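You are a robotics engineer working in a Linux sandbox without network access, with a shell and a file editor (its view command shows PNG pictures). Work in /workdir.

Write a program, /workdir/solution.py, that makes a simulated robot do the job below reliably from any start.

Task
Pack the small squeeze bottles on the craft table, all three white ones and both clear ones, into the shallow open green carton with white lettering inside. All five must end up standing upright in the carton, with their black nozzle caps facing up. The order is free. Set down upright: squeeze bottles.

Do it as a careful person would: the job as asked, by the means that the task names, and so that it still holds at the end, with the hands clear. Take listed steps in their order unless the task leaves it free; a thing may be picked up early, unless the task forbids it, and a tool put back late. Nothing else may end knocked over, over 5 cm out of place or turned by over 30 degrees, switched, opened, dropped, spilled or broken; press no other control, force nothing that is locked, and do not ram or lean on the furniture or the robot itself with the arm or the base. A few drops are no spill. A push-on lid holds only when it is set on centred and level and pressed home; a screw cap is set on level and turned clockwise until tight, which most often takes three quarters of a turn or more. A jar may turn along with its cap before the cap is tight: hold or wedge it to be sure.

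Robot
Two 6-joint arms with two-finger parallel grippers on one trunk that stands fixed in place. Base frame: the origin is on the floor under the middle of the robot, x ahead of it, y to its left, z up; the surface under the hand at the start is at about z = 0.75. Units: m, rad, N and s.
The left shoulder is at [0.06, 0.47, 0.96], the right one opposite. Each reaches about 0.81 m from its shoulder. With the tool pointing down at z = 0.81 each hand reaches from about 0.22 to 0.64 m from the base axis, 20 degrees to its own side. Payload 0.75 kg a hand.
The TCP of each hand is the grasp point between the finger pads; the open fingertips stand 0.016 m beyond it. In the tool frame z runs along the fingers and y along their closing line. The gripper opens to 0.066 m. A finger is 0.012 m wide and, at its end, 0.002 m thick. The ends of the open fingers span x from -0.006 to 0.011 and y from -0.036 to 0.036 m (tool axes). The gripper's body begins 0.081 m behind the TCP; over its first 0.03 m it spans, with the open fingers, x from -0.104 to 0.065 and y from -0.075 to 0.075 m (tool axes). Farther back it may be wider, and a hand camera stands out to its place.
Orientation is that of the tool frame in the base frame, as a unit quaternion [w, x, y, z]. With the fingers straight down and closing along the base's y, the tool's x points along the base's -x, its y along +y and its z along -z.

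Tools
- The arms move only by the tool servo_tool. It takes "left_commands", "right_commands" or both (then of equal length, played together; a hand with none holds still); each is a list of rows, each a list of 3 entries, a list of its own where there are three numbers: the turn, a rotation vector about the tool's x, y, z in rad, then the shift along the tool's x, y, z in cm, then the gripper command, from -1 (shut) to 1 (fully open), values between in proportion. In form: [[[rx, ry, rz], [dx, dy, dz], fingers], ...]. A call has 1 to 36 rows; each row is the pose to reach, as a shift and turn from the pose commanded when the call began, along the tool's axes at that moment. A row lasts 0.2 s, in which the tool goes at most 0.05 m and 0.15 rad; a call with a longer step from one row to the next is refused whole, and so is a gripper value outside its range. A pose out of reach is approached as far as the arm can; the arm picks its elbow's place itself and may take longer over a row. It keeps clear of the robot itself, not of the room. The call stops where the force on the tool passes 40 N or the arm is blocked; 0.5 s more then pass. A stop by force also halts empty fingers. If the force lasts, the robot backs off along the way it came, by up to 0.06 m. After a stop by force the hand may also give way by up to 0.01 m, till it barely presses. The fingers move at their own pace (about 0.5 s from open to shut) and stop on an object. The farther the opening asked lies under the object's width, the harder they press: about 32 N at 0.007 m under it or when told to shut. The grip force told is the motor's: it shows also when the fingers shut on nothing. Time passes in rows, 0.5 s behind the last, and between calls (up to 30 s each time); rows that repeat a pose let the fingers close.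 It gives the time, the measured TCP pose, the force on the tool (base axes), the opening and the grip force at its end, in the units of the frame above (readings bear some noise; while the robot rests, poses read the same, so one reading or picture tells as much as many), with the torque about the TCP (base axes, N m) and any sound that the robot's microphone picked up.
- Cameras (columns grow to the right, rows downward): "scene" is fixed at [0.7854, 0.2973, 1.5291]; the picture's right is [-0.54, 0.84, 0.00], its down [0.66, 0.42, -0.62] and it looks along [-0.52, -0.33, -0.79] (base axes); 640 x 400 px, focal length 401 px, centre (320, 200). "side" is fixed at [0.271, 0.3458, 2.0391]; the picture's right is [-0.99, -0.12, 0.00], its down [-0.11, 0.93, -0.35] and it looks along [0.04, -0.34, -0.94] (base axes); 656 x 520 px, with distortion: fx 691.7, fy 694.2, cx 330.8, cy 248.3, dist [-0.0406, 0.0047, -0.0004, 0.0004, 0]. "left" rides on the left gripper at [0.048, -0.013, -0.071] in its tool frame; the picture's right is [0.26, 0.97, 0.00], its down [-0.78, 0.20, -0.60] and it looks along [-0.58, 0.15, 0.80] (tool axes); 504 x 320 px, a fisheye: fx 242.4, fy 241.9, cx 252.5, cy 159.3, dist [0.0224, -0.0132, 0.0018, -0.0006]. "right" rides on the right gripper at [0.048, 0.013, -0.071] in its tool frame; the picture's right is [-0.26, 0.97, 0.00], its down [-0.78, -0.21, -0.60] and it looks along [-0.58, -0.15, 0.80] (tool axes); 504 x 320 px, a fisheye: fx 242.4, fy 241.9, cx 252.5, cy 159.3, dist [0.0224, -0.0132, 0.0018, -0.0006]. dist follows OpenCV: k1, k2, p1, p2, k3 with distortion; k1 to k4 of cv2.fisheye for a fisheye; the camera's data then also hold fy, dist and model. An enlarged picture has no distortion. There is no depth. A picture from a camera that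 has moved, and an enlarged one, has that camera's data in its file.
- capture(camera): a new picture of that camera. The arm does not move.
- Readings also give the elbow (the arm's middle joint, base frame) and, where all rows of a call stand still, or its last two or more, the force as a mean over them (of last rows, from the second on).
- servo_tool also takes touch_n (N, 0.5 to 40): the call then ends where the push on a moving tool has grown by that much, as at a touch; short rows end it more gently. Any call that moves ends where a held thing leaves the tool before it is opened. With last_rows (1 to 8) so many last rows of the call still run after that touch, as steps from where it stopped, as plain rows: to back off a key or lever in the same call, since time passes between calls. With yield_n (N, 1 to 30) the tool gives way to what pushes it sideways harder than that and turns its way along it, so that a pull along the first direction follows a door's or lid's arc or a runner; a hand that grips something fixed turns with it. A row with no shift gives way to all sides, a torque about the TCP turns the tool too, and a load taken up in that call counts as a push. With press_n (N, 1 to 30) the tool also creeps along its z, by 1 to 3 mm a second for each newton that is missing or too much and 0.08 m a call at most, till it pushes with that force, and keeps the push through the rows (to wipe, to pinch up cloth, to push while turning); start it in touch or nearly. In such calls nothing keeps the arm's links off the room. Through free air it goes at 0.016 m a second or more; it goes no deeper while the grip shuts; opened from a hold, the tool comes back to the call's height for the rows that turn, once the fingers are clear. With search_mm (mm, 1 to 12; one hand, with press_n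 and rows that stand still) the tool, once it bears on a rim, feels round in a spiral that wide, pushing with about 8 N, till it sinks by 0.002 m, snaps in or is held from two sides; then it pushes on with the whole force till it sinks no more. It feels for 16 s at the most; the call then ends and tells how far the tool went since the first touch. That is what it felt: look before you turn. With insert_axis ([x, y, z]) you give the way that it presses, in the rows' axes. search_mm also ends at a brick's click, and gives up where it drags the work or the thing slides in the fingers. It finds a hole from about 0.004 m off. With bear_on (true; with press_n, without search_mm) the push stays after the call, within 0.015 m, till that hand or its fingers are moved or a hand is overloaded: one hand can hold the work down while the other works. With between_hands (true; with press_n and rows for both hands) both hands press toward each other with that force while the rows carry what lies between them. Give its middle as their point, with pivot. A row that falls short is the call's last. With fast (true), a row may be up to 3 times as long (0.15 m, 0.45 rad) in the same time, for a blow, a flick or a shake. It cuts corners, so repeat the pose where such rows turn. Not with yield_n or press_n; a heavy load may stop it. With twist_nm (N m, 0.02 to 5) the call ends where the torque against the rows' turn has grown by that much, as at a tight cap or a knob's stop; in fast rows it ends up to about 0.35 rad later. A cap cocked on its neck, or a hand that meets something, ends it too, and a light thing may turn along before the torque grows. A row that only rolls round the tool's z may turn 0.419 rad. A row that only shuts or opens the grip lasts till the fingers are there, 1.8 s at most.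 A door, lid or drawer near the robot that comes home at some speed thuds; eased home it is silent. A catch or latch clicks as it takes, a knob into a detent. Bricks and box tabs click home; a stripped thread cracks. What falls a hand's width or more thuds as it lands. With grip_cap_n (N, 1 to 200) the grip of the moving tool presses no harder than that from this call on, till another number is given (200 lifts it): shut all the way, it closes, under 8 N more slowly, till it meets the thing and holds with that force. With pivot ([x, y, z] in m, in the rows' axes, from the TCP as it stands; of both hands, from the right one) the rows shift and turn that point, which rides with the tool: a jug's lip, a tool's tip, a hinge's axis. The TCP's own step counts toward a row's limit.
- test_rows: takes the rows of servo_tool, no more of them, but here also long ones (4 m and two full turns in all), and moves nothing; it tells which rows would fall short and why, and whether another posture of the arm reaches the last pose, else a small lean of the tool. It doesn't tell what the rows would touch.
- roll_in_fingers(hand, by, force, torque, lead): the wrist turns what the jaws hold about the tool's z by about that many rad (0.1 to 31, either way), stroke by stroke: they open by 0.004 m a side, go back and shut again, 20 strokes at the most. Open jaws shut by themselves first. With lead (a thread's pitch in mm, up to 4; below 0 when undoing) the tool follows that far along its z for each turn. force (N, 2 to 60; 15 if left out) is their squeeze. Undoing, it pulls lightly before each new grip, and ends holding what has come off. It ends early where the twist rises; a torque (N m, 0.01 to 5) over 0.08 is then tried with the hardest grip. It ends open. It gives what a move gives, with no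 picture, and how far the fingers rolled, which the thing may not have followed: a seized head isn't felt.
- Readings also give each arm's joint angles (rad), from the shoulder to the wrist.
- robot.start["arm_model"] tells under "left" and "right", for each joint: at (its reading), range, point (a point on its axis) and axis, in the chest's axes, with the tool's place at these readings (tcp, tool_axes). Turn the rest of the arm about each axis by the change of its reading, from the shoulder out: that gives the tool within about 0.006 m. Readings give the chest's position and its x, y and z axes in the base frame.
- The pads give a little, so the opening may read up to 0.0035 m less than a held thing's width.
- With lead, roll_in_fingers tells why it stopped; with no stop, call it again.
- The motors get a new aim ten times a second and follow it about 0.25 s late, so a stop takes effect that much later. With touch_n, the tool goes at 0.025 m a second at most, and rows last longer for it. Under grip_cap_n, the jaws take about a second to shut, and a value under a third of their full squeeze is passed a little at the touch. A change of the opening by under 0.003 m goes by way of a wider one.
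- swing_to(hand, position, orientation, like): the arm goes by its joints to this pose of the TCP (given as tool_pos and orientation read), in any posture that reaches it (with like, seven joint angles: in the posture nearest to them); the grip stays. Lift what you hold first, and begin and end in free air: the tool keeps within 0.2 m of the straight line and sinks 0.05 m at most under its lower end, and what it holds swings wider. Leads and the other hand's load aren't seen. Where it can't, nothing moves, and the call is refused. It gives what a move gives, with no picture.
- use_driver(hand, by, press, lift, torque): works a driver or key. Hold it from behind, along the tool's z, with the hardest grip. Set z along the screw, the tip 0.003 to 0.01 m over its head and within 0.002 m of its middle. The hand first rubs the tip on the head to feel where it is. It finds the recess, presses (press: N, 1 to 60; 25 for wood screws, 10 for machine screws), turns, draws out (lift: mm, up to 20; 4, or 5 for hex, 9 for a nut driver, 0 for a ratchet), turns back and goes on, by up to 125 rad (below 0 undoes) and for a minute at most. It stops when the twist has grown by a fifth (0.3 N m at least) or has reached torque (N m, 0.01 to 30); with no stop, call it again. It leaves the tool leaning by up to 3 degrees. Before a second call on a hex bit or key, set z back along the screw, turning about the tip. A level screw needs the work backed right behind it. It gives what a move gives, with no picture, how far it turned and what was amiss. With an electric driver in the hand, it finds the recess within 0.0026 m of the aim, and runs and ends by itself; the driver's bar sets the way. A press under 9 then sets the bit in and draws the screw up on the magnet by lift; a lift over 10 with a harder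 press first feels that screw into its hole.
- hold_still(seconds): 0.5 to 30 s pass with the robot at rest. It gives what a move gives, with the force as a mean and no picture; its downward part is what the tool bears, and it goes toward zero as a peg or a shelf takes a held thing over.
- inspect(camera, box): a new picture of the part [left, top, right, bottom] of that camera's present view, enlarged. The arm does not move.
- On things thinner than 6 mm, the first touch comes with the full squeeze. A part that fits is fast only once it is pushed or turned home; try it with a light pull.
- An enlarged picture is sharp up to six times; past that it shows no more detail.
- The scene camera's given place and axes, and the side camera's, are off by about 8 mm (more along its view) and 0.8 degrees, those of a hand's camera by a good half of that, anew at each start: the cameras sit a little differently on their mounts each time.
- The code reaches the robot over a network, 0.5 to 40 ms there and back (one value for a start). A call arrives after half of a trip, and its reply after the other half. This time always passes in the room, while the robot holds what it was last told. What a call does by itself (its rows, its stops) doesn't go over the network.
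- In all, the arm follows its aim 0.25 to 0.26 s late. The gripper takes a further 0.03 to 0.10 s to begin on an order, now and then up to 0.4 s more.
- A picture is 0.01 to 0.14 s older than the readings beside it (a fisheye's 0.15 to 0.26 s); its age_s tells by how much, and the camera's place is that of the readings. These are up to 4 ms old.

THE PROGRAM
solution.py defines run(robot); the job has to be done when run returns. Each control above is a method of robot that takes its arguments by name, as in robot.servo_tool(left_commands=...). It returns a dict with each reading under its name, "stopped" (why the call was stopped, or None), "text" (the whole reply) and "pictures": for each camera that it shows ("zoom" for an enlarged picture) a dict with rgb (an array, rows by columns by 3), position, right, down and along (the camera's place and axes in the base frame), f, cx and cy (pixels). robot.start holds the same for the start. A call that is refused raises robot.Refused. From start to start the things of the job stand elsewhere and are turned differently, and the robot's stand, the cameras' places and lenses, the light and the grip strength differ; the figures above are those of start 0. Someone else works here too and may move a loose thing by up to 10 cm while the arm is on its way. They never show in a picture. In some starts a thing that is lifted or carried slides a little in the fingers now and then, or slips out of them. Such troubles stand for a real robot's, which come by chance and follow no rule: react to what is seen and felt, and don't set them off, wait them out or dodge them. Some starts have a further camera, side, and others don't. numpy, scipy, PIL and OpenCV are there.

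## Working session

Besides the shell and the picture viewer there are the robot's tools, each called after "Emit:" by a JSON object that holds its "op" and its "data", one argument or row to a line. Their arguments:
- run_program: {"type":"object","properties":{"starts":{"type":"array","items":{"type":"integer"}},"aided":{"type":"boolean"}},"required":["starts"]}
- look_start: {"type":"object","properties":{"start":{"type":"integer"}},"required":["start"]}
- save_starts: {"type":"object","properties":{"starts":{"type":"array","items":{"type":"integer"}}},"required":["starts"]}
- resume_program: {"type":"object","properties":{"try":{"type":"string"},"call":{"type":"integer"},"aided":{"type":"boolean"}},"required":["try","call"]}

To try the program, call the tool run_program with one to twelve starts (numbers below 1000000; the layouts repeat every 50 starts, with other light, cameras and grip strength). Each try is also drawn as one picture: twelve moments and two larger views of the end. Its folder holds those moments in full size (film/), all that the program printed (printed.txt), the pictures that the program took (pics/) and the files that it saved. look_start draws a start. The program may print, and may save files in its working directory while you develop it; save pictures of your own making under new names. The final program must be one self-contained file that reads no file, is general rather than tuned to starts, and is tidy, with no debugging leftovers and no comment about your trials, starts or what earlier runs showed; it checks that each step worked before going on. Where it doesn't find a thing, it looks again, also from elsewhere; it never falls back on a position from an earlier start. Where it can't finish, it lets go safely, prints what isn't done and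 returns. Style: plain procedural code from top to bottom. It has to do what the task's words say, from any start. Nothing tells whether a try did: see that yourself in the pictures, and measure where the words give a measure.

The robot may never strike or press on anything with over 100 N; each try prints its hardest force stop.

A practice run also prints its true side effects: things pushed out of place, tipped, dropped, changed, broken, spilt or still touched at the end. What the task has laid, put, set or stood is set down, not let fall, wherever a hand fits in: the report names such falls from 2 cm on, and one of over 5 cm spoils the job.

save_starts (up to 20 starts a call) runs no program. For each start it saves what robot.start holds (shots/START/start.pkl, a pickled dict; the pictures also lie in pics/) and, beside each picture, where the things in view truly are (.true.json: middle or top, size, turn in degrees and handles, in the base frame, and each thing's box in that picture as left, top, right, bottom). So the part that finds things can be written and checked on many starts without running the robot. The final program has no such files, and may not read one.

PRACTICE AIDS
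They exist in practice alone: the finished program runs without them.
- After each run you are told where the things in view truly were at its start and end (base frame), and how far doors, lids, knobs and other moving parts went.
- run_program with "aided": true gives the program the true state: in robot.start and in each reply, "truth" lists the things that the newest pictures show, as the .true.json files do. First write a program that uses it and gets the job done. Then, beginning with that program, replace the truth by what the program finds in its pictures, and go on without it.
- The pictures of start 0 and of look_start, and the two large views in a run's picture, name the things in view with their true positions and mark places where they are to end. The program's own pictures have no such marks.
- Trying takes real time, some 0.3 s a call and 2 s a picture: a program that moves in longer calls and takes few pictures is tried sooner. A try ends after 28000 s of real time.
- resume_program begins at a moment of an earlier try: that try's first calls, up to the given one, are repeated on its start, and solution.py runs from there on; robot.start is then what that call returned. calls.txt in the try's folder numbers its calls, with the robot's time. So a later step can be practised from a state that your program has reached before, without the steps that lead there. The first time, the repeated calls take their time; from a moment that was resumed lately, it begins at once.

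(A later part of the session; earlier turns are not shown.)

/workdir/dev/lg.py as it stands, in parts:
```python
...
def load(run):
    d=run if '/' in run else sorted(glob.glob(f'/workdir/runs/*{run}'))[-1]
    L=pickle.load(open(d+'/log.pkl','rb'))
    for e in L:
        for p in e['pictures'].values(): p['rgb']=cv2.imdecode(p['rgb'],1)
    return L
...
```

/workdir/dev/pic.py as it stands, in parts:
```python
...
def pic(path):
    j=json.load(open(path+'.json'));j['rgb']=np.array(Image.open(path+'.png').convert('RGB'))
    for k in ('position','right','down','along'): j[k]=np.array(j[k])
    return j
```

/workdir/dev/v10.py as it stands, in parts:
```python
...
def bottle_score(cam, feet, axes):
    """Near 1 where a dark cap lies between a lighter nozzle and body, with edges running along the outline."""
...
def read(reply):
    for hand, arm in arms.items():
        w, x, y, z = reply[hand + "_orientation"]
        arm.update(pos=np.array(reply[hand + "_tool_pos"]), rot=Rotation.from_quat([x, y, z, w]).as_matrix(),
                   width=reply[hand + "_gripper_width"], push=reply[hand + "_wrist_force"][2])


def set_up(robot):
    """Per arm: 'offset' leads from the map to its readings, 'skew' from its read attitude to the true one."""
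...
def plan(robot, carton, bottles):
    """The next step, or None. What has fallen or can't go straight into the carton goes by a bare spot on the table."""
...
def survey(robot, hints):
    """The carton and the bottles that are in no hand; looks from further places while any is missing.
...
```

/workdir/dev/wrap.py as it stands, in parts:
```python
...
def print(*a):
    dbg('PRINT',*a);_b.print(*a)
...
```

Emit:
{"op": "run_program", "data": {
  "starts": [34,35,36,37,38,39,40,41,42,43]
}}

```text
start 34: the program ran to its end; ended at 320 s after 263 calls; force stops 0; side effects: none; picture: runs/034_start34/film.png
truly, at the start (base frame, m): white squeeze bottle middle [0.47, -0.322, 0.794], turned 30.0 degrees; green paint carton middle [0.648, -0.131, 0.768], turned 100.0 degrees; clear squeeze bottle middle [0.367, 0.123, 0.794], turned -112.0 degrees; white squeeze bottle middle [0.317, -0.235, 0.794], turned -9.0 degrees; white squeeze bottle middle [0.517, 0.215, 0.794], turned 81.0 degrees; clear squeeze bottle middle [0.339, -0.089, 0.794], turned 40.0 degrees; nozzle cap middle [0.367, 0.123, 0.85], turned -112.0 degrees; nozzle cap middle [0.317, -0.235, 0.85], turned -9.0 degrees; nozzle cap middle [0.47, -0.322, 0.85], turned 30.0 degrees; nozzle cap middle [0.339, -0.089, 0.85], turned 40.0 degrees; nozzle cap middle [0.517, 0.215, 0.85], turned 81.0 degrees; spare palette middle [0.605, -0.365, 0.756], turned 180.0 degrees; dial middle [0.55, -0.52, 0.798], turned to 0.0 degrees (shut 0.0, open 355.0); work card middle [0.58, 0.22, 0.75], turned -90.0 degrees; kitchen timer middle [0.55, -0.52, 0.767], turned -90.0 degrees; bottle cap middle [0.723, -0.514, 0.945], turned 170.0 degrees
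truly, at the end (base frame, m): white squeeze bottle middle [0.618, -0.134, 0.818], turned 101.0 degrees; green paint carton middle [0.648, -0.131, 0.768], turned 100.0 degrees; clear squeeze bottle middle [0.603, -0.065, 0.818], turned -122.0 degrees; white squeeze bottle middle [0.692, -0.194, 0.818], turned 34.0 degrees; white squeeze bottle middle [0.386, -0.005, 0.794], turned 23.0 degrees; clear squeeze bottle middle [0.629, -0.208, 0.818], turned 86.0 degrees
truly, parts that move: dial turns from 0 (shut) to 355 (open) degrees: 0 at the start, 0 to 0 on the way, 0 at the end; dryer switch slides from 0 (shut) to 12 (open) mm: -0 at the start, -0 to -0 on the way, -0 at the end
Not done: 4 of 5 bottles stand in the carton; 1 stand outside it, 0 lie on their side and 0 were not seen.

start 35: the program ran to its end; ended at 321 s after 259 calls; force stops 0; side effects: none; picture: runs/034_start35/film.png
truly, at the start (base frame, m): white squeeze bottle middle [0.44, -0.166, 0.794], turned 56.0 degrees; green paint carton middle [0.507, 0.008, 0.768], turned 88.0 degrees; clear squeeze bottle middle [0.47, 0.257, 0.794], turned 78.0 degrees; white squeeze bottle middle [0.331, -0.27, 0.794], turned -6.0 degrees; white squeeze bottle middle [0.411, 0.374, 0.794], turned 81.0 degrees; clear squeeze bottle middle [0.364, -0.094, 0.794], turned 153.0 degrees; nozzle cap middle [0.364, -0.094, 0.85], turned 153.0 degrees; nozzle cap middle [0.44, -0.166, 0.85], turned 56.0 degrees; nozzle cap middle [0.331, -0.27, 0.85], turned -6.0 degrees; nozzle cap middle [0.47, 0.257, 0.85], turned 78.0 degrees; nozzle cap middle [0.411, 0.374, 0.85], turned 81.0 degrees; spare palette middle [0.605, -0.265, 0.756], turned 180.0 degrees; work card middle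 [0.58, 0.32, 0.75], turned -90.0 degrees; dial middle [0.55, -0.42, 0.798], turned to 0.0 degrees (shut 0.0, open 355.0); kitchen timer middle [0.55, -0.42, 0.767], turned -90.0 degrees
truly, at the end (base frame, m): white squeeze bottle middle [0.474, -0.059, 0.818], turned 63.0 degrees; green paint carton middle [0.507, 0.008, 0.768], turned 88.0 degrees; clear squeeze bottle middle [0.482, 0.077, 0.818], turned 109.0 degrees; white squeeze bottle middle [0.541, -0.059, 0.818], turned 45.0 degrees; white squeeze bottle middle [0.543, 0.075, 0.818], turned -2.0 degrees; clear squeeze bottle middle [0.51, 0.002, 0.818], turned 168.0 degrees
truly, parts that move: dial turns from 0 (shut) to 355 (open) degrees: 0 at the start, 0 to 0 on the way, 0 at the end; dryer fan turns from 0 (shut) to 360 (open) degrees: -0.1 at the start, -0.1 to -0.1 on the way, -0.1 at the end; dryer switch slides from 0 (shut) to 12 (open) mm: -0 at the start, -0 to -0 on the way, -0 at the end
All 5 bottles stand upright in the carton.

start 36: the program ran to its end; ended at 378 s after 269 calls; force stops 0; side effects: none; picture: runs/034_start36/film.png
truly, at the start (base frame, m): white squeeze bottle middle [0.644, -0.215, 0.794], turned -144.0 degrees; green paint carton middle [0.553, -0.056, 0.768], turned 95.0 degrees; clear squeeze bottle middle [0.471, 0.185, 0.794], turned -166.0 degrees; white squeeze bottle middle [0.277, -0.248, 0.794], turned -111.0 degrees; white squeeze bottle middle [0.419, 0.093, 0.794], turned -35.0 degrees; clear squeeze bottle middle [0.319, -0.102, 0.794], turned -37.0 degrees; nozzle cap middle [0.419, 0.093, 0.85], turned -35.0 degrees; nozzle cap middle [0.277, -0.248, 0.85], turned -111.0 degrees; nozzle cap middle [0.471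, 0.185, 0.85], turned -166.0 degrees; nozzle cap middle [0.319, -0.102, 0.85], turned -37.0 degrees; nozzle cap middle [0.644, -0.215, 0.85], turned -144.0 degrees; work card middle [0.58, 0.22, 0.75], turned -90.0 degrees; spare palette middle [0.605, -0.365, 0.756], turned 180.0 degrees; dial middle [0.55, -0.52, 0.798], turned to 0.0 degrees (shut 0.0, open 355.0); rubber stamp middle [0.69, 0.2, 0.786], turned -90.0 degrees; kitchen timer middle [0.55, -0.52, 0.767], turned -90.0 degrees
truly, at the end (base frame, m): white squeeze bottle middle [0.593, -0.119, 0.818], turned -105.0 degrees; green paint carton middle [0.554, -0.056, 0.768], turned 95.0 degrees; clear squeeze bottle middle [0.518, 0.006, 0.818], turned 151.0 degrees; white squeeze bottle middle [0.532, -0.124, 0.818], turned -166.0 degrees; white squeeze bottle middle [0.589, -0.05, 0.818], turned -54.0 degrees; clear squeeze bottle middle [0.526, -0.057, 0.818], turned -96.0 degrees
truly, parts that move: dial turns from 0 (shut) to 355 (open) degrees: 0 at the start, 0 to 0 on the way, 0 at the end
All 5 bottles stand upright in the carton.

start 37: the program ran to its end; ended at 321 s after 259 calls; force stops 0; side effects: none; picture: runs/034_start37/film.png
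truly, at the start (base frame, m): white squeeze bottle middle [0.57, -0.2, 0.794], turned -133.0 degrees; green paint carton middle [0.497, 0.008, 0.768], turned 81.0 degrees; clear squeeze bottle middle [0.458, 0.258, 0.794], turned 0.0 degrees; white squeeze bottle middle [0.443, -0.347, 0.794], turned 78.0 degrees; white squeeze bottle middle [0.486, 0.202, 0.794], turned 55.0 degrees; clear squeeze bottle middle [0.288, -0.044, 0.794], turned -173.0 degrees; nozzle cap middle [0.443, -0.347, 0.85], turned 78.0 degrees; nozzle cap middle [0.57, -0.2, 0.85], turned -133.0 degrees; nozzle cap middle [0.486, 0.202, 0.85], turned 55.0 degrees; nozzle cap middle [0.458, 0.258, 0.85], turned 0.0 degrees; nozzle cap middle [0.288, -0.044, 0.85], turned -173.0 degrees; spare palette middle [0.605, -0.365, 0.756], turned 180.0 degrees; dial middle [0.55, -0.52, 0.798], turned to 0.0 degrees (shut 0.0, open 355.0); kitchen timer middle [0.55, -0.52, 0.767], turned -90.0 degrees; work card middle [0.58, 0.22, 0.75], turned -90.0 degrees; bottle cap middle [0.723, -0.514, 0.945], turned 170.0 degrees
truly, at the end (base frame, m): white squeeze bottle middle [0.501, 0.012, 0.818], turned -145.0 degrees; green paint carton middle [0.497, 0.008, 0.768], turned 81.0 degrees; clear squeeze bottle middle [0.541, 0.069, 0.818], turned 35.0 degrees; white squeeze bottle middle [0.52, -0.068, 0.818], turned 70.0 degrees; white squeeze bottle middle [0.478, 0.08, 0.818], turned 44.0 degrees; clear squeeze bottle middle [0.459, -0.05, 0.818], turned 112.0 degrees
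truly, parts that move: dial turns from 0 (shut) to 355 (open) degrees: 0 at the start, 0 to 0 on the way, 0 at the end; dryer switch slides from 0 (shut) to 12 (open) mm: -0 at the start, -0 to -0 on the way, -0 at the end; dryer fan turns from 0 (shut) to 360 (open) degrees: -0.1 at the start, -0.1 to -0.1 on the way, -0.1 at the end
All 5 bottles stand upright in the carton.

start 38: the program ran to its end; ended at 465 s after 322 calls; force stops 0; side effects: none; picture: runs/034_start38/film.png
truly, at the start (base frame, m): white squeeze bottle middle [0.416, -0.22, 0.794], turned 47.0 degrees; green paint carton middle [0.429, 0.112, 0.768], turned 159.0 degrees; clear squeeze bottle middle [0.438, 0.338, 0.794], turned -166.0 degrees; white squeeze bottle middle [0.343, -0.12, 0.794], turned 37.0 degrees; white squeeze bottle middle [0.267, 0.34, 0.794], turned -68.0 degrees; clear squeeze bottle middle [0.332, -0.06, 0.794], turned -94.0 degrees; nozzle cap middle [0.332, -0.06, 0.85], turned -94.0 degrees; nozzle cap middle [0.343, -0.12, 0.85], turned 37.0 degrees; nozzle cap middle [0.416, -0.22, 0.85], turned 47.0 degrees; nozzle cap middle [0.438, 0.338, 0.85], turned -166.0 degrees; nozzle cap middle [0.267, 0.34, 0.85], turned -68.0 degrees; work card middle [0.53, 0.32, 0.75], turned -90.0 degrees; spare palette middle [0.555, -0.265, 0.756], turned 180.0 degrees; rubber stamp middle [0.64, 0.3, 0.786], turned -90.0 degrees; dial middle [0.5, -0.42, 0.798], turned to 0.0 degrees (shut 0.0, open 355.0); blue ink pad middle [0.682, 0.195, 0.756], turned -90.0 degrees
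truly, at the end (base frame, m): white squeeze bottle middle [0.356, 0.119, 0.818], turned 29.0 degrees; green paint carton middle [0.43, 0.111, 0.768], turned 159.0 degrees; clear squeeze bottle middle [0.434, 0.106, 0.818], turned -152.0 degrees; white squeeze bottle middle [0.496, 0.12, 0.818], turned 30.0 degrees; white squeeze bottle middle [0.378, 0.164, 0.818], turned -51.0 degrees; clear squeeze bottle middle [0.477, 0.057, 0.818], turned -87.0 degrees; stoneware jar middle [0.505, -0.57, 0.802], turned 180.0 degrees; used round brush middle [0.259, -1.051, 0.841], turned -180.0 degrees
truly, parts that move: dial turns from 0 (shut) to 355 (open) degrees: 0 at the start, 0 to 0 on the way, 0 at the end; dryer switch slides from 0 (shut) to 12 (open) mm: -0 at the start, -0 to -0 on the way, -0 at the end
All 5 bottles stand upright in the carton.

start 39: the program ran to its end; ended at 892 s after 600 calls; force stops 0; side effects: none; picture: runs/034_start39/film.png
truly, at the start (base frame, m): white squeeze bottle middle [0.32, -0.155, 0.794], turned 62.0 degrees; green paint carton middle [0.424, 0.039, 0.768], turned 77.0 degrees; clear squeeze bottle middle [0.279, 0.193, 0.794], turned -151.0 degrees; white squeeze bottle middle [0.313, -0.222, 0.794], turned 33.0 degrees; white squeeze bottle middle [0.258, 0.36, 0.794], turned 74.0 degrees; clear squeeze bottle middle [0.238, -0.03, 0.794], turned -58.0 degrees; nozzle cap middle [0.32, -0.155, 0.85], turned 62.0 degrees; nozzle cap middle [0.279, 0.193, 0.85], turned -151.0 degrees; nozzle cap middle [0.238, -0.03, 0.85], turned -58.0 degrees; nozzle cap middle [0.313, -0.222, 0.85], turned 33.0 degrees; nozzle cap middle [0.258, 0.36, 0.85], turned 74.0 degrees; work card middle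 [0.43, 0.32, 0.75], turned -90.0 degrees; rubber stamp middle [0.54, 0.3, 0.786], turned -90.0 degrees; spare palette middle [0.455, -0.265, 0.756], turned 180.0 degrees; blue ink pad middle [0.582, 0.195, 0.756], turned -90.0 degrees; hair dryer cord middle [0.504, 0.44, 0.769]
truly, at the end (base frame, m): white squeeze bottle middle [0.451, -0.037, 0.818], turned 126.0 degrees; green paint carton middle [0.428, 0.037, 0.768], turned 78.0 degrees; clear squeeze bottle middle [0.431, 0.035, 0.818], turned -98.0 degrees; white squeeze bottle middle [0.384, -0.023, 0.818], turned -10.0 degrees; white squeeze bottle middle [0.476, 0.097, 0.818], turned 84.0 degrees; clear squeeze bottle middle [0.417, 0.108, 0.818], turned -142.0 degrees; used filbert brush middle [0.162, -1.069, 0.836], turned 180.0 degrees; brown brush pot middle [0.18, -1.06, 0.802], turned 180.0 degrees; blue brush middle [0.449, -0.945, 0.753], turned 7.0 degrees; small painted cloth middle [0.485, -0.812, 0.751], its own corners [[0.625, -0.755, 0.75], [0.38, -0.703, 0.751], [0.345, -0.869, 0.75], [0.59, -0.921, 0.75]], 100% lying open; hair dryer plug middle [0.425, 0.55, 0.802], turned 0.0 degrees; broad brown brush middle [0.45, -0.984, 0.756], turned 0.0 degrees; stoneware jar middle [0.405, -0.57, 0.802], turned -180.0 degrees; medium brown brush middle [0.446, -1.029, 0.755], turned -1.0 degrees; orange-spotted paper towel middle [0.435, -1.035, 0.75], its own corners [[0.531, -0.955, 0.75], [0.331, -0.965, 0.75], [0.339, -1.115, 0.75], [0.539, -1.105, 0.75]], 100% lying open; narrow brown brush middle [0.436, -1.068, 0.754], turned -1.0 degrees
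truly, parts that move: dial turns from 0 (shut) to 355 (open) degrees: 0 at the start, 0 to 0 on the way, 0 at the end; dryer fan turns from 0 (shut) to 360 (open) degrees: -0.1 at the start, -0.1 to -0.1 on the way, -0.1 at the end; dryer switch slides from 0 (shut) to 12 (open) mm: -0 at the start, -0 to -0 on the way, -0 at the end
All 5 bottles stand upright in the carton.

start 40: the program ran to its end; ended at 344 s after 262 calls; force stops 0; side effects: none; picture: runs/034_start40/film.png
truly, at the start (base frame, m): white squeeze bottle middle [0.586, -0.182, 0.794], turned -154.0 degrees; green paint carton middle [0.501, 0.032, 0.768], turned 12.0 degrees; clear squeeze bottle middle [0.557, 0.179, 0.794], turned 52.0 degrees; white squeeze bottle middle [0.415, -0.311, 0.794], turned 16.0 degrees; white squeeze bottle middle [0.425, 0.259, 0.794], turned 167.0 degrees; clear squeeze bottle middle [0.253, -0.093, 0.794], turned -2.0 degrees; nozzle cap middle [0.253, -0.093, 0.85], turned -2.0 degrees; nozzle cap middle [0.425, 0.259, 0.85], turned 167.0 degrees; stoneware jar middle [0.505, -0.62, 0.802], turned 180.0 degrees; nozzle cap middle [0.557, 0.179, 0.85], turned 52.0 degrees; mug lid middle [0.633, -0.626, 0.88], turned 180.0 degrees; dial middle [0.5, -0.47, 0.798], turned to 0.0 degrees (shut 0.0, open 355.0); white travel mug middle [0.633, -0.626, 0.813], turned 180.0 degrees; bottle cap middle [0.723, -0.673, 0.959], turned 168.0 degrees; used round brush middle [0.259, -1.101, 0.841], turned -180.0 degrees; small painted cloth middle [0.585, -0.862, 0.751], its own corners [[0.725, -0.805, 0.75], [0.479, -0.753, 0.751], [0.445, -0.919, 0.75], [0.69, -0.971, 0.75]], 100% lying open
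truly, at the end (base frame, m): white squeeze bottle middle [0.54, 0.006, 0.818], turned -107.0 degrees; green paint carton middle [0.502, 0.032, 0.768], turned 12.0 degrees; clear squeeze bottle middle [0.565, 0.08, 0.818], turned 14.0 degrees; white squeeze bottle middle [0.446, -0.015, 0.818], turned 100.0 degrees; white squeeze bottle middle [0.431, 0.049, 0.818], turned -127.0 degrees; clear squeeze bottle middle [0.497, 0.063, 0.818], turned 75.0 degrees; stoneware jar middle [0.505, -0.62, 0.802], turned 180.0 degrees
truly, parts that move: dial turns from 0 (shut) to 355 (open) degrees: 0 at the start, 0 to 0 on the way, 0 at the end; dryer switch slides from 0 (shut) to 12 (open) mm: -0 at the start, -0 to -0 on the way, -0 at the end
All 5 bottles stand upright in the carton.

start 41: the program ran to its end; ended at 370 s after 260 calls; force stops 0; side effects: none; picture: runs/034_start41/film.png
truly, at the start (base frame, m): white squeeze bottle middle [0.415, -0.077, 0.794], turned -71.0 degrees; green paint carton middle [0.351, 0.058, 0.768], turned 0.0 degrees; clear squeeze bottle middle [0.374, 0.324, 0.794], turned 164.0 degrees; white squeeze bottle middle [0.473, -0.111, 0.794], turned -82.0 degrees; white squeeze bottle middle [0.294, 0.278, 0.794], turned 116.0 degrees; clear squeeze bottle middle [0.237, -0.096, 0.794], turned -78.0 degrees; nozzle cap middle [0.294, 0.278, 0.85], turned 116.0 degrees; nozzle cap middle [0.374, 0.324, 0.85], turned 164.0 degrees; nozzle cap middle [0.237, -0.096, 0.85], turned -78.0 degrees; nozzle cap middle [0.415, -0.077, 0.85], turned -71.0 degrees; nozzle cap middle [0.473, -0.111, 0.85], turned -82.0 degrees; work card middle [0.53, 0.32, 0.75], turned -90.0 degrees; rubber stamp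 middle [0.64, 0.3, 0.786], turned -90.0 degrees; hair dryer plug middle [0.525, 0.55, 0.802], turned 0.0 degrees; hair dryer cord middle [0.604, 0.44, 0.769]
truly, at the end (base frame, m): white squeeze bottle middle [0.422, 0.027, 0.818], turned -2.0 degrees; green paint carton middle [0.352, 0.058, 0.768], turned 0.0 degrees; clear squeeze bottle middle [0.408, 0.09, 0.818], turned 149.0 degrees; white squeeze bottle middle [0.356, 0.03, 0.818], turned -93.0 degrees; white squeeze bottle middle [0.31, 0.088, 0.818], turned 97.0 degrees; clear squeeze bottle middle [0.284, 0.028, 0.818], turned -40.0 degrees; stoneware jar middle [0.505, -0.57, 0.802], turned 180.0 degrees; used round brush middle [0.259, -1.051, 0.841], turned -180.0 degrees
truly, parts that move: dial turns from 0 (shut) to 355 (open) degrees: 0 at the start, 0 to 0 on the way, 0 at the end; dryer switch slides from 0 (shut) to 12 (open) mm: -0 at the start, -0 to -0 on the way, -0 at the end
All 5 bottles stand upright in the carton.

start 42: the program ran to its end; ended at 329 s after 256 calls; force stops 0; side effects: none; picture: runs/034_start42/film.png
truly, at the start (base frame, m): white squeeze bottle middle [0.385, -0.145, 0.794], turned 100.0 degrees; green paint carton middle [0.437, 0.032, 0.768], turned 29.0 degrees; clear squeeze bottle middle [0.361, 0.324, 0.794], turned 65.0 degrees; white squeeze bottle middle [0.218, -0.099, 0.794], turned -23.0 degrees; white squeeze bottle middle [0.275, 0.31, 0.794], turned 5.0 degrees; clear squeeze bottle middle [0.209, -0.162, 0.794], turned -21.0 degrees; nozzle cap middle [0.385, -0.145, 0.85], turned 100.0 degrees; nozzle cap middle [0.218, -0.099, 0.85], turned -23.0 degrees; nozzle cap middle [0.361, 0.324, 0.85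], turned 65.0 degrees; nozzle cap middle [0.209, -0.162, 0.85], turned -21.0 degrees; nozzle cap middle [0.275, 0.31, 0.85], turned 5.0 degrees; work card middle [0.48, 0.32, 0.75], turned -90.0 degrees; rubber stamp middle [0.59, 0.3, 0.786], turned -90.0 degrees; spare palette middle [0.505, -0.265, 0.756], turned 180.0 degrees; blue ink pad middle [0.632, 0.195, 0.756], turned -90.0 degrees; hair dryer cord middle [0.554, 0.44, 0.769]
truly, at the end (base frame, m): white squeeze bottle middle [0.4, -0.033, 0.818], turned 95.0 degrees; green paint carton middle [0.438, 0.032, 0.768], turned 29.0 degrees; clear squeeze bottle middle [0.365, 0.021, 0.818], turned 37.0 degrees; white squeeze bottle middle [0.514, 0.034, 0.818], turned 37.0 degrees; white squeeze bottle middle [0.484, 0.092, 0.818], turned -71.0 degrees; clear squeeze bottle middle [0.454, 0.0, 0.818], turned -138.0 degrees; stoneware jar middle [0.455, -0.57, 0.802], turned 180.0 degrees; hair dryer plug middle [0.475, 0.55, 0.802], turned 0.0 degrees; used round brush middle [0.209, -1.051, 0.841], turned -180.0 degrees; dial middle [0.45, -0.42, 0.798], turned to 0.0 degrees (shut 0.0, open 355.0); mug lid middle [0.583, -0.576, 0.88], turned 180.0 degrees
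truly, parts that move: dial turns from 0 (shut) to 355 (open) degrees: 0 at the start, 0 to 0 on the way, 0 at the end; dryer switch slides from 0 (shut) to 12 (open) mm: -0 at the start, -0 to -0 on the way, -0 at the end; dryer fan turns from 0 (shut) to 360 (open) degrees: -0.1 at the start, -0.1 to -0.1 on the way, -0.1 at the end
All 5 bottles stand upright in the carton.

start 43: the program ran to its end; ended at 424 s after 303 calls; force stops 0; side effects: none; picture: runs/034_start43/film.png
truly, at the start (base frame, m): white squeeze bottle middle [0.339, -0.072, 0.794], turned 129.0 degrees; green paint carton middle [0.557, 0.047, 0.768], turned 17.0 degrees; clear squeeze bottle middle [0.497, 0.221, 0.794], turned 136.0 degrees; white squeeze bottle middle [0.362, -0.151, 0.794], turned -163.0 degrees; white squeeze bottle middle [0.344, 0.233, 0.794], turned 113.0 degrees; clear squeeze bottle middle [0.336, 0.035, 0.794], turned -102.0 degrees; nozzle cap middle [0.344, 0.233, 0.85], turned 113.0 degrees; nozzle cap middle [0.497, 0.221, 0.85], turned 136.0 degrees; nozzle cap middle [0.336, 0.035, 0.85], turned -102.0 degrees; nozzle cap middle [0.339, -0.072, 0.85], turned 129.0 degrees; nozzle cap middle [0.362, -0.151, 0.85], turned -163.0 degrees; work card middle [0.53, 0.37, 0.75], turned -90.0 degrees; rubber stamp middle [0.64, 0.35, 0.786], turned -90.0 degrees; blue ink pad middle [0.682, 0.245, 0.756], turned -90.0 degrees; hair dryer cord middle [0.604, 0.49, 0.769]
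truly, at the end (base frame, m): white squeeze bottle middle [0.591, 0.02, 0.818], turned 89.0 degrees; green paint carton middle [0.558, 0.046, 0.768], turned 18.0 degrees; clear squeeze bottle middle [0.612, 0.097, 0.818], turned 173.0 degrees; white squeeze bottle middle [0.502, -0.006, 0.818], turned 166.0 degrees; white squeeze bottle middle [0.544, 0.075, 0.818], turned -155.0 degrees; clear squeeze bottle middle [0.488, 0.057, 0.818], turned -38.0 degrees; used round brush middle [0.259, -1.001, 0.841], turned -180.0 degrees; hair dryer plug middle [0.525, 0.6, 0.802], turned 0.0 degrees; brown brush pot middle [0.28, -1.01, 0.802], turned 180.0 degrees
truly, parts that move: dial turns from 0 (shut) to 355 (open) degrees: 0 at the start, 0 to 0 on the way, 0 at the end; dryer switch slides from 0 (shut) to 12 (open) mm: -0 at the start, -0 to -0 on the way, -0 at the end
All 5 bottles stand upright in the carton.
```

```bash
cd /workdir; cp solution.py dev/final_v10.py; ls runs/034_start34 runs/034_start34/pics | head -90 | tr '\n' ' '; cat dev/pic.py; tail -32 runs/034_start34/calls.txt | tr '\n' ';'; echo; grep -c test_rows runs/034_start34/calls.txt; grep -n test_rows runs/034_start34/calls.txt runs/034_start39/calls.txt | cut -d: -f3 | tr '\n' ';'
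```

```text
runs/034_start34: calls.txt film film.png pics printed.txt solution.py  runs/034_start34/pics: 000_left.json 000_left.png 000_right.json 000_right.png 000_scene.json 000_scene.png 000_side.json 000_side.png 007_scene.json 007_scene.png 008_side.json 008_side.png 014_left.json 014_left.png 024_right.json 024_right.png 035_scene.json 035_scene.png 037_right.json 037_right.png 041_right.json 041_right.png 044_right.json 044_right.png 047_right.json 047_right.png 052_right.json 052_right.png 057_right.json 057_right.png 060_scene.json 060_scene.png 062_scene.json 062_scene.png 064_right.json 064_right.png 065_scene.json 065_scene.png 082_scene.json 082_scene.png 083_side.json 083_side.png 090_scene.json 090_scene.png 092_right.json 092_right.png 097_right.json 097_right.png 100_right.json 100_right.png 104_right.json 104_right.png 109_right.json 109_right.png 113_right.json 113_right.png 115_scene.json 115_scene.png 117_scene.json 117_scene.png 119_right.json 119_right.png 120_scene.json 120_scene.png 135_scene.json 135_scene.png 136_side.json 136_side.png 144_scene.json 144_scene.png 146_right.json 146_right.png 150_right.json 150_right.png 153_right.json 153_right.png 157_right.json 157_right.png 161_right.json 161_right.png 165_right.json import json,numpy as np
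from PIL import Image
def pic(path):
    j=json.load(open(path+'.json'));j['rgb']=np.array(Image.open(path+'.png').convert('RGB'))
    for k in ('position','right','down','along'): j[k]=np.array(j[k])
    return j
232 285.5 s servo_tool;233 288.5 s servo_tool;234 289.5 s hold_still;235 289.5 s capture;236 290.4 s servo_tool;237 293.3 s servo_tool;238 294.3 s hold_still;239 294.4 s capture;240 295.4 s servo_tool;241 295.4 s capture;242 298.6 s servo_tool;243 298.6 s capture;244 300.7 s hold_still;245 300.7 s capture;246 301.6 s servo_tool;247 302.3 s servo_tool;248 303.2 s servo_tool;249 304.1 s servo_tool;250 305.1 s servo_tool;251 306.0 s servo_tool;252 306.9 s servo_tool;253 308.4 s servo_tool;254 311.2 s servo_tool;255 312.3 s servo_tool;256 315.8 s servo_tool;257 318.6 s servo_tool;258 318.6 s capture;259 318.6 s capture;260 319.9 s test_rows;261 320.1 s test_rows;262 320.2 s capture;263 320.3 s capture;
15
23 44.9 s test_rows;69 101.2 s test_rows;70 102.4 s test_rows;116 157.1 s test_rows;117 157.5 s test_rows;118 157.9 s test_rows;164 212.2 s test_rows;165 212.3 s test_rows;166 212.5 s test_rows;167 212.7 s test_rows;211 265.6 s test_rows;212 265.8 s test_rows;215 267.4 s test_rows;260 319.9 s test_rows;261 320.1 s test_rows;24 56.8 s test_rows;51 101.5 s test_rows;52 101.6 s test_rows;67 129.3 s test_rows;68 129.4 s test_rows;116 204.2 s test_rows;166 271.9 s test_rows;167 273.1 s test_rows;217 337.1 s test_rows;218 337.1 s test_rows;219 337.1 s test_rows;220 337.1 s test_rows;221 337.1 s test_rows;222 338.0 s test_rows;273 418.4 s test_rows;321 503.4 s test_rows;370 567.4 s test_rows;419 632.7 s test_rows;448 670.3 s test_rows;449 670.3 s test_rows;450 671.4 s test_rows;499 745.9 s test_rows;551 827.1 s test_rows;
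```

View /workdir/runs/034_start34/film.png

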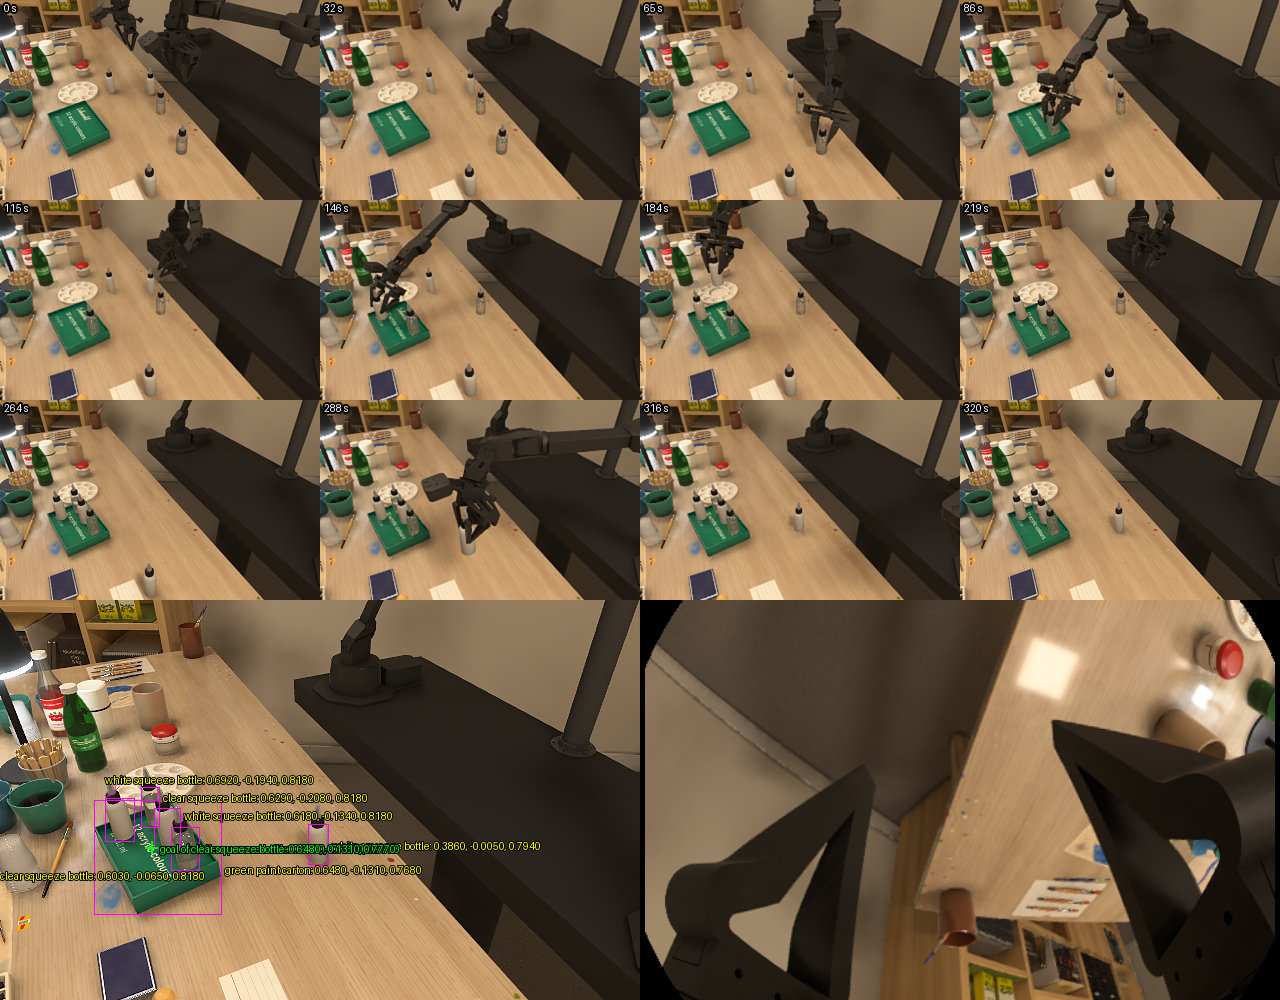

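View /workdir/runs/034_start39/film.png

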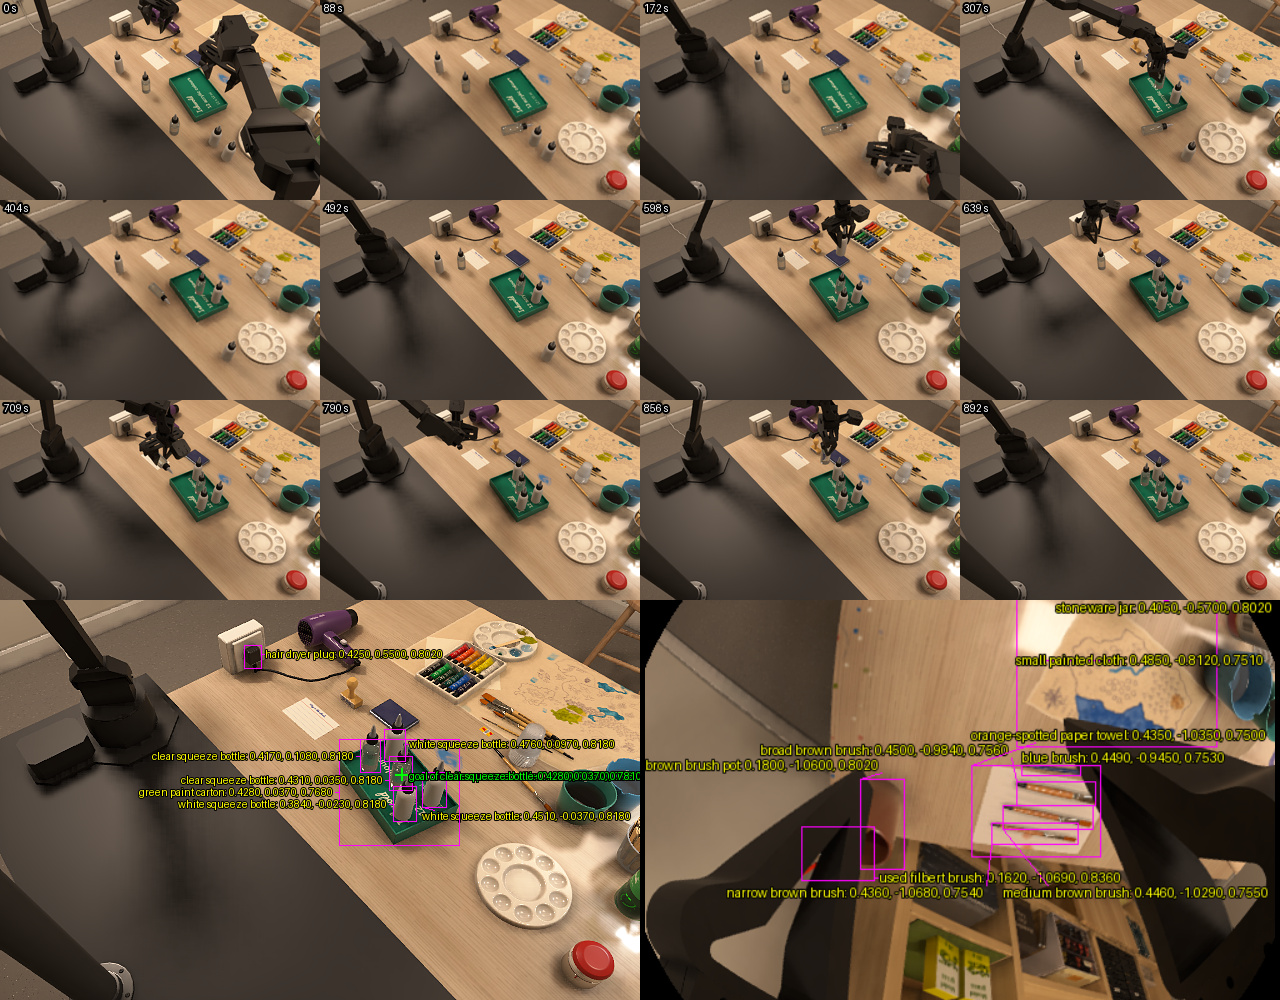

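Emit:
{"op": "save_starts", "data": {
  "starts": [34]
}}

```text
shots/34: start.pkl, pics/000_scene.true.json, pics/000_right.true.json, pics/000_left.true.json, pics/000_side.true.json
```

```bash
cd /workdir; cat > t72.py <<'E'
import sys,pickle,types,time;sys.path.insert(0,'dev')
import numpy as np
from pic import pic
V=types.ModuleType('v');exec(open(sys.argv[1]).read(),V.__dict__)
np.set_printoptions(precision=3,suppress=True,linewidth=220)
V.dbg=lambda *a:print('     ',*a) if a[0] in('plan','aside') else None
V.align_arms=lambda *a:None
V.lookouts=lambda r:iter(())
V.reachable=lambda *a:True
V.zoomed_score=lambda r,cam,b:V.bottle_score(cam,b[0][None],b[1][None])[0]
S=pickle.load(open('shots/34/start.pkl','rb'))
for i in (7,82,135,0,0,258):
    if not i: continue
    class R:
        start=S
        def capture(camera): return {'pictures':{camera:pic('runs/034_start34/pics/%03d_%s'%(i+(camera=='side'),camera))}}
    V.set_up(R);c,B=V.survey(R,[])
    print(i,c,[b[0] for b in B]);t=time.process_time()
    s=V.plan(R,c,B);print('  ->',s and (s['hand'],s['bottle'][0],s['goal'][0],s.get('total')),'%.1fs'%(time.process_time()-t))
E
ls runs/034_start34/pics | grep side.png | tr '\n' ' '; python t72.py dev/v10.py
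```

```text
000_side.png 008_side.png 083_side.png 136_side.png 188_side.png 237_side.png 241_side.png 288_side.png 292_side.png 7 [ 0.642 -0.128  1.735] [array([0.364, 0.12 , 0.75 ]), array([ 0.336, -0.089,  0.75 ]), array([0.514, 0.212, 0.75 ]), array([ 0.467, -0.317,  0.75 ]), array([ 0.314, -0.232,  0.75 ])]
      plan 264.3282211135857 right [0.365 0.122 0.807 1.357 0.    0.785] [ 0.687 -0.19   0.832  0.42   0.     0.785]
  -> ('right', array([0.364, 0.12 , 0.75 ]), array([ 0.685, -0.191,  0.774]), np.float64(264.3282211135857)) 1.4s
82 [ 0.641 -0.128  1.731] [array([ 0.336, -0.089,  0.75 ]), array([0.514, 0.212, 0.75 ]), array([ 0.467, -0.317,  0.75 ]), array([ 0.599, -0.065,  0.774]), array([ 0.314, -0.232,  0.75 ])]
      plan 260.0675169830089 right [ 0.316 -0.232  0.808 -0.294  0.     0.785] [ 0.683 -0.167  0.832  0.452  0.     0.785]
      plan 263.7443664435537 right [ 0.601 -0.064  0.831  0.383  0.     0.785] [ 0.683 -0.167  0.832  0.452  0.     0.785]
  -> ('right', array([ 0.314, -0.232,  0.75 ]), array([ 0.681, -0.168,  0.774]), np.float64(260.0675169830089)) 1.6s
135 [ 0.642 -0.128  1.731] [array([ 0.336, -0.089,  0.75 ]), array([0.514, 0.212, 0.75 ]), array([ 0.467, -0.317,  0.75 ]), array([ 0.599, -0.065,  0.774]), array([ 0.686, -0.191,  0.774])]
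      plan 255.57016773020774 right [ 0.336 -0.087  0.808  1.728  0.     0.628] [ 0.611 -0.132  0.832  0.812  0.     0.628]
      plan 259.22090406220866 right [ 0.601 -0.064  0.831  0.383  0.     0.785] [ 0.6   -0.065  0.832  0.383  0.     0.785]
      plan 260.8140418559365 right [ 0.688 -0.191  0.831  0.419  0.     0.785] [ 0.683 -0.167  0.832  0.452  0.     0.785]
  -> ('right', array([ 0.336, -0.089,  0.75 ]), array([ 0.609, -0.133,  0.774]), np.float64(255.57016773020774)) 1.0sTraceback (most recent call last):
  File "/workdir/t72.py", line 17, in <module>
    V.set_up(R);c,B=V.survey(R,[])
                    ~~~~~~~~^^^^^^
  File "<string>", line 995, in survey
  File "<string>", line 898, in fixed_view
  File "/workdir/t72.py", line 16, in capture
    def capture(camera): return {'pictures':{camera:pic('runs/034_start34/pics/%03d_%s'%(i+(camera=='side'),camera))}}
                                                    ~~~^^^^^^^^^^^^^^^^^^^^^^^^^^^^^^^^^^^^^^^^^^^^^^^^^^^^^^^^^^^^^
  File "/workdir/dev/pic.py", line 4, in pic
    j=json.load(open(path+'.json'));j['rgb']=np.array(Image.open(path+'.png').convert('RGB'))
                ~~~~^^^^^^^^^^^^^^
FileNotFoundError: [Errno 2] No such file or directory: 'runs/034_start34/pics/258_scene.json'
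```

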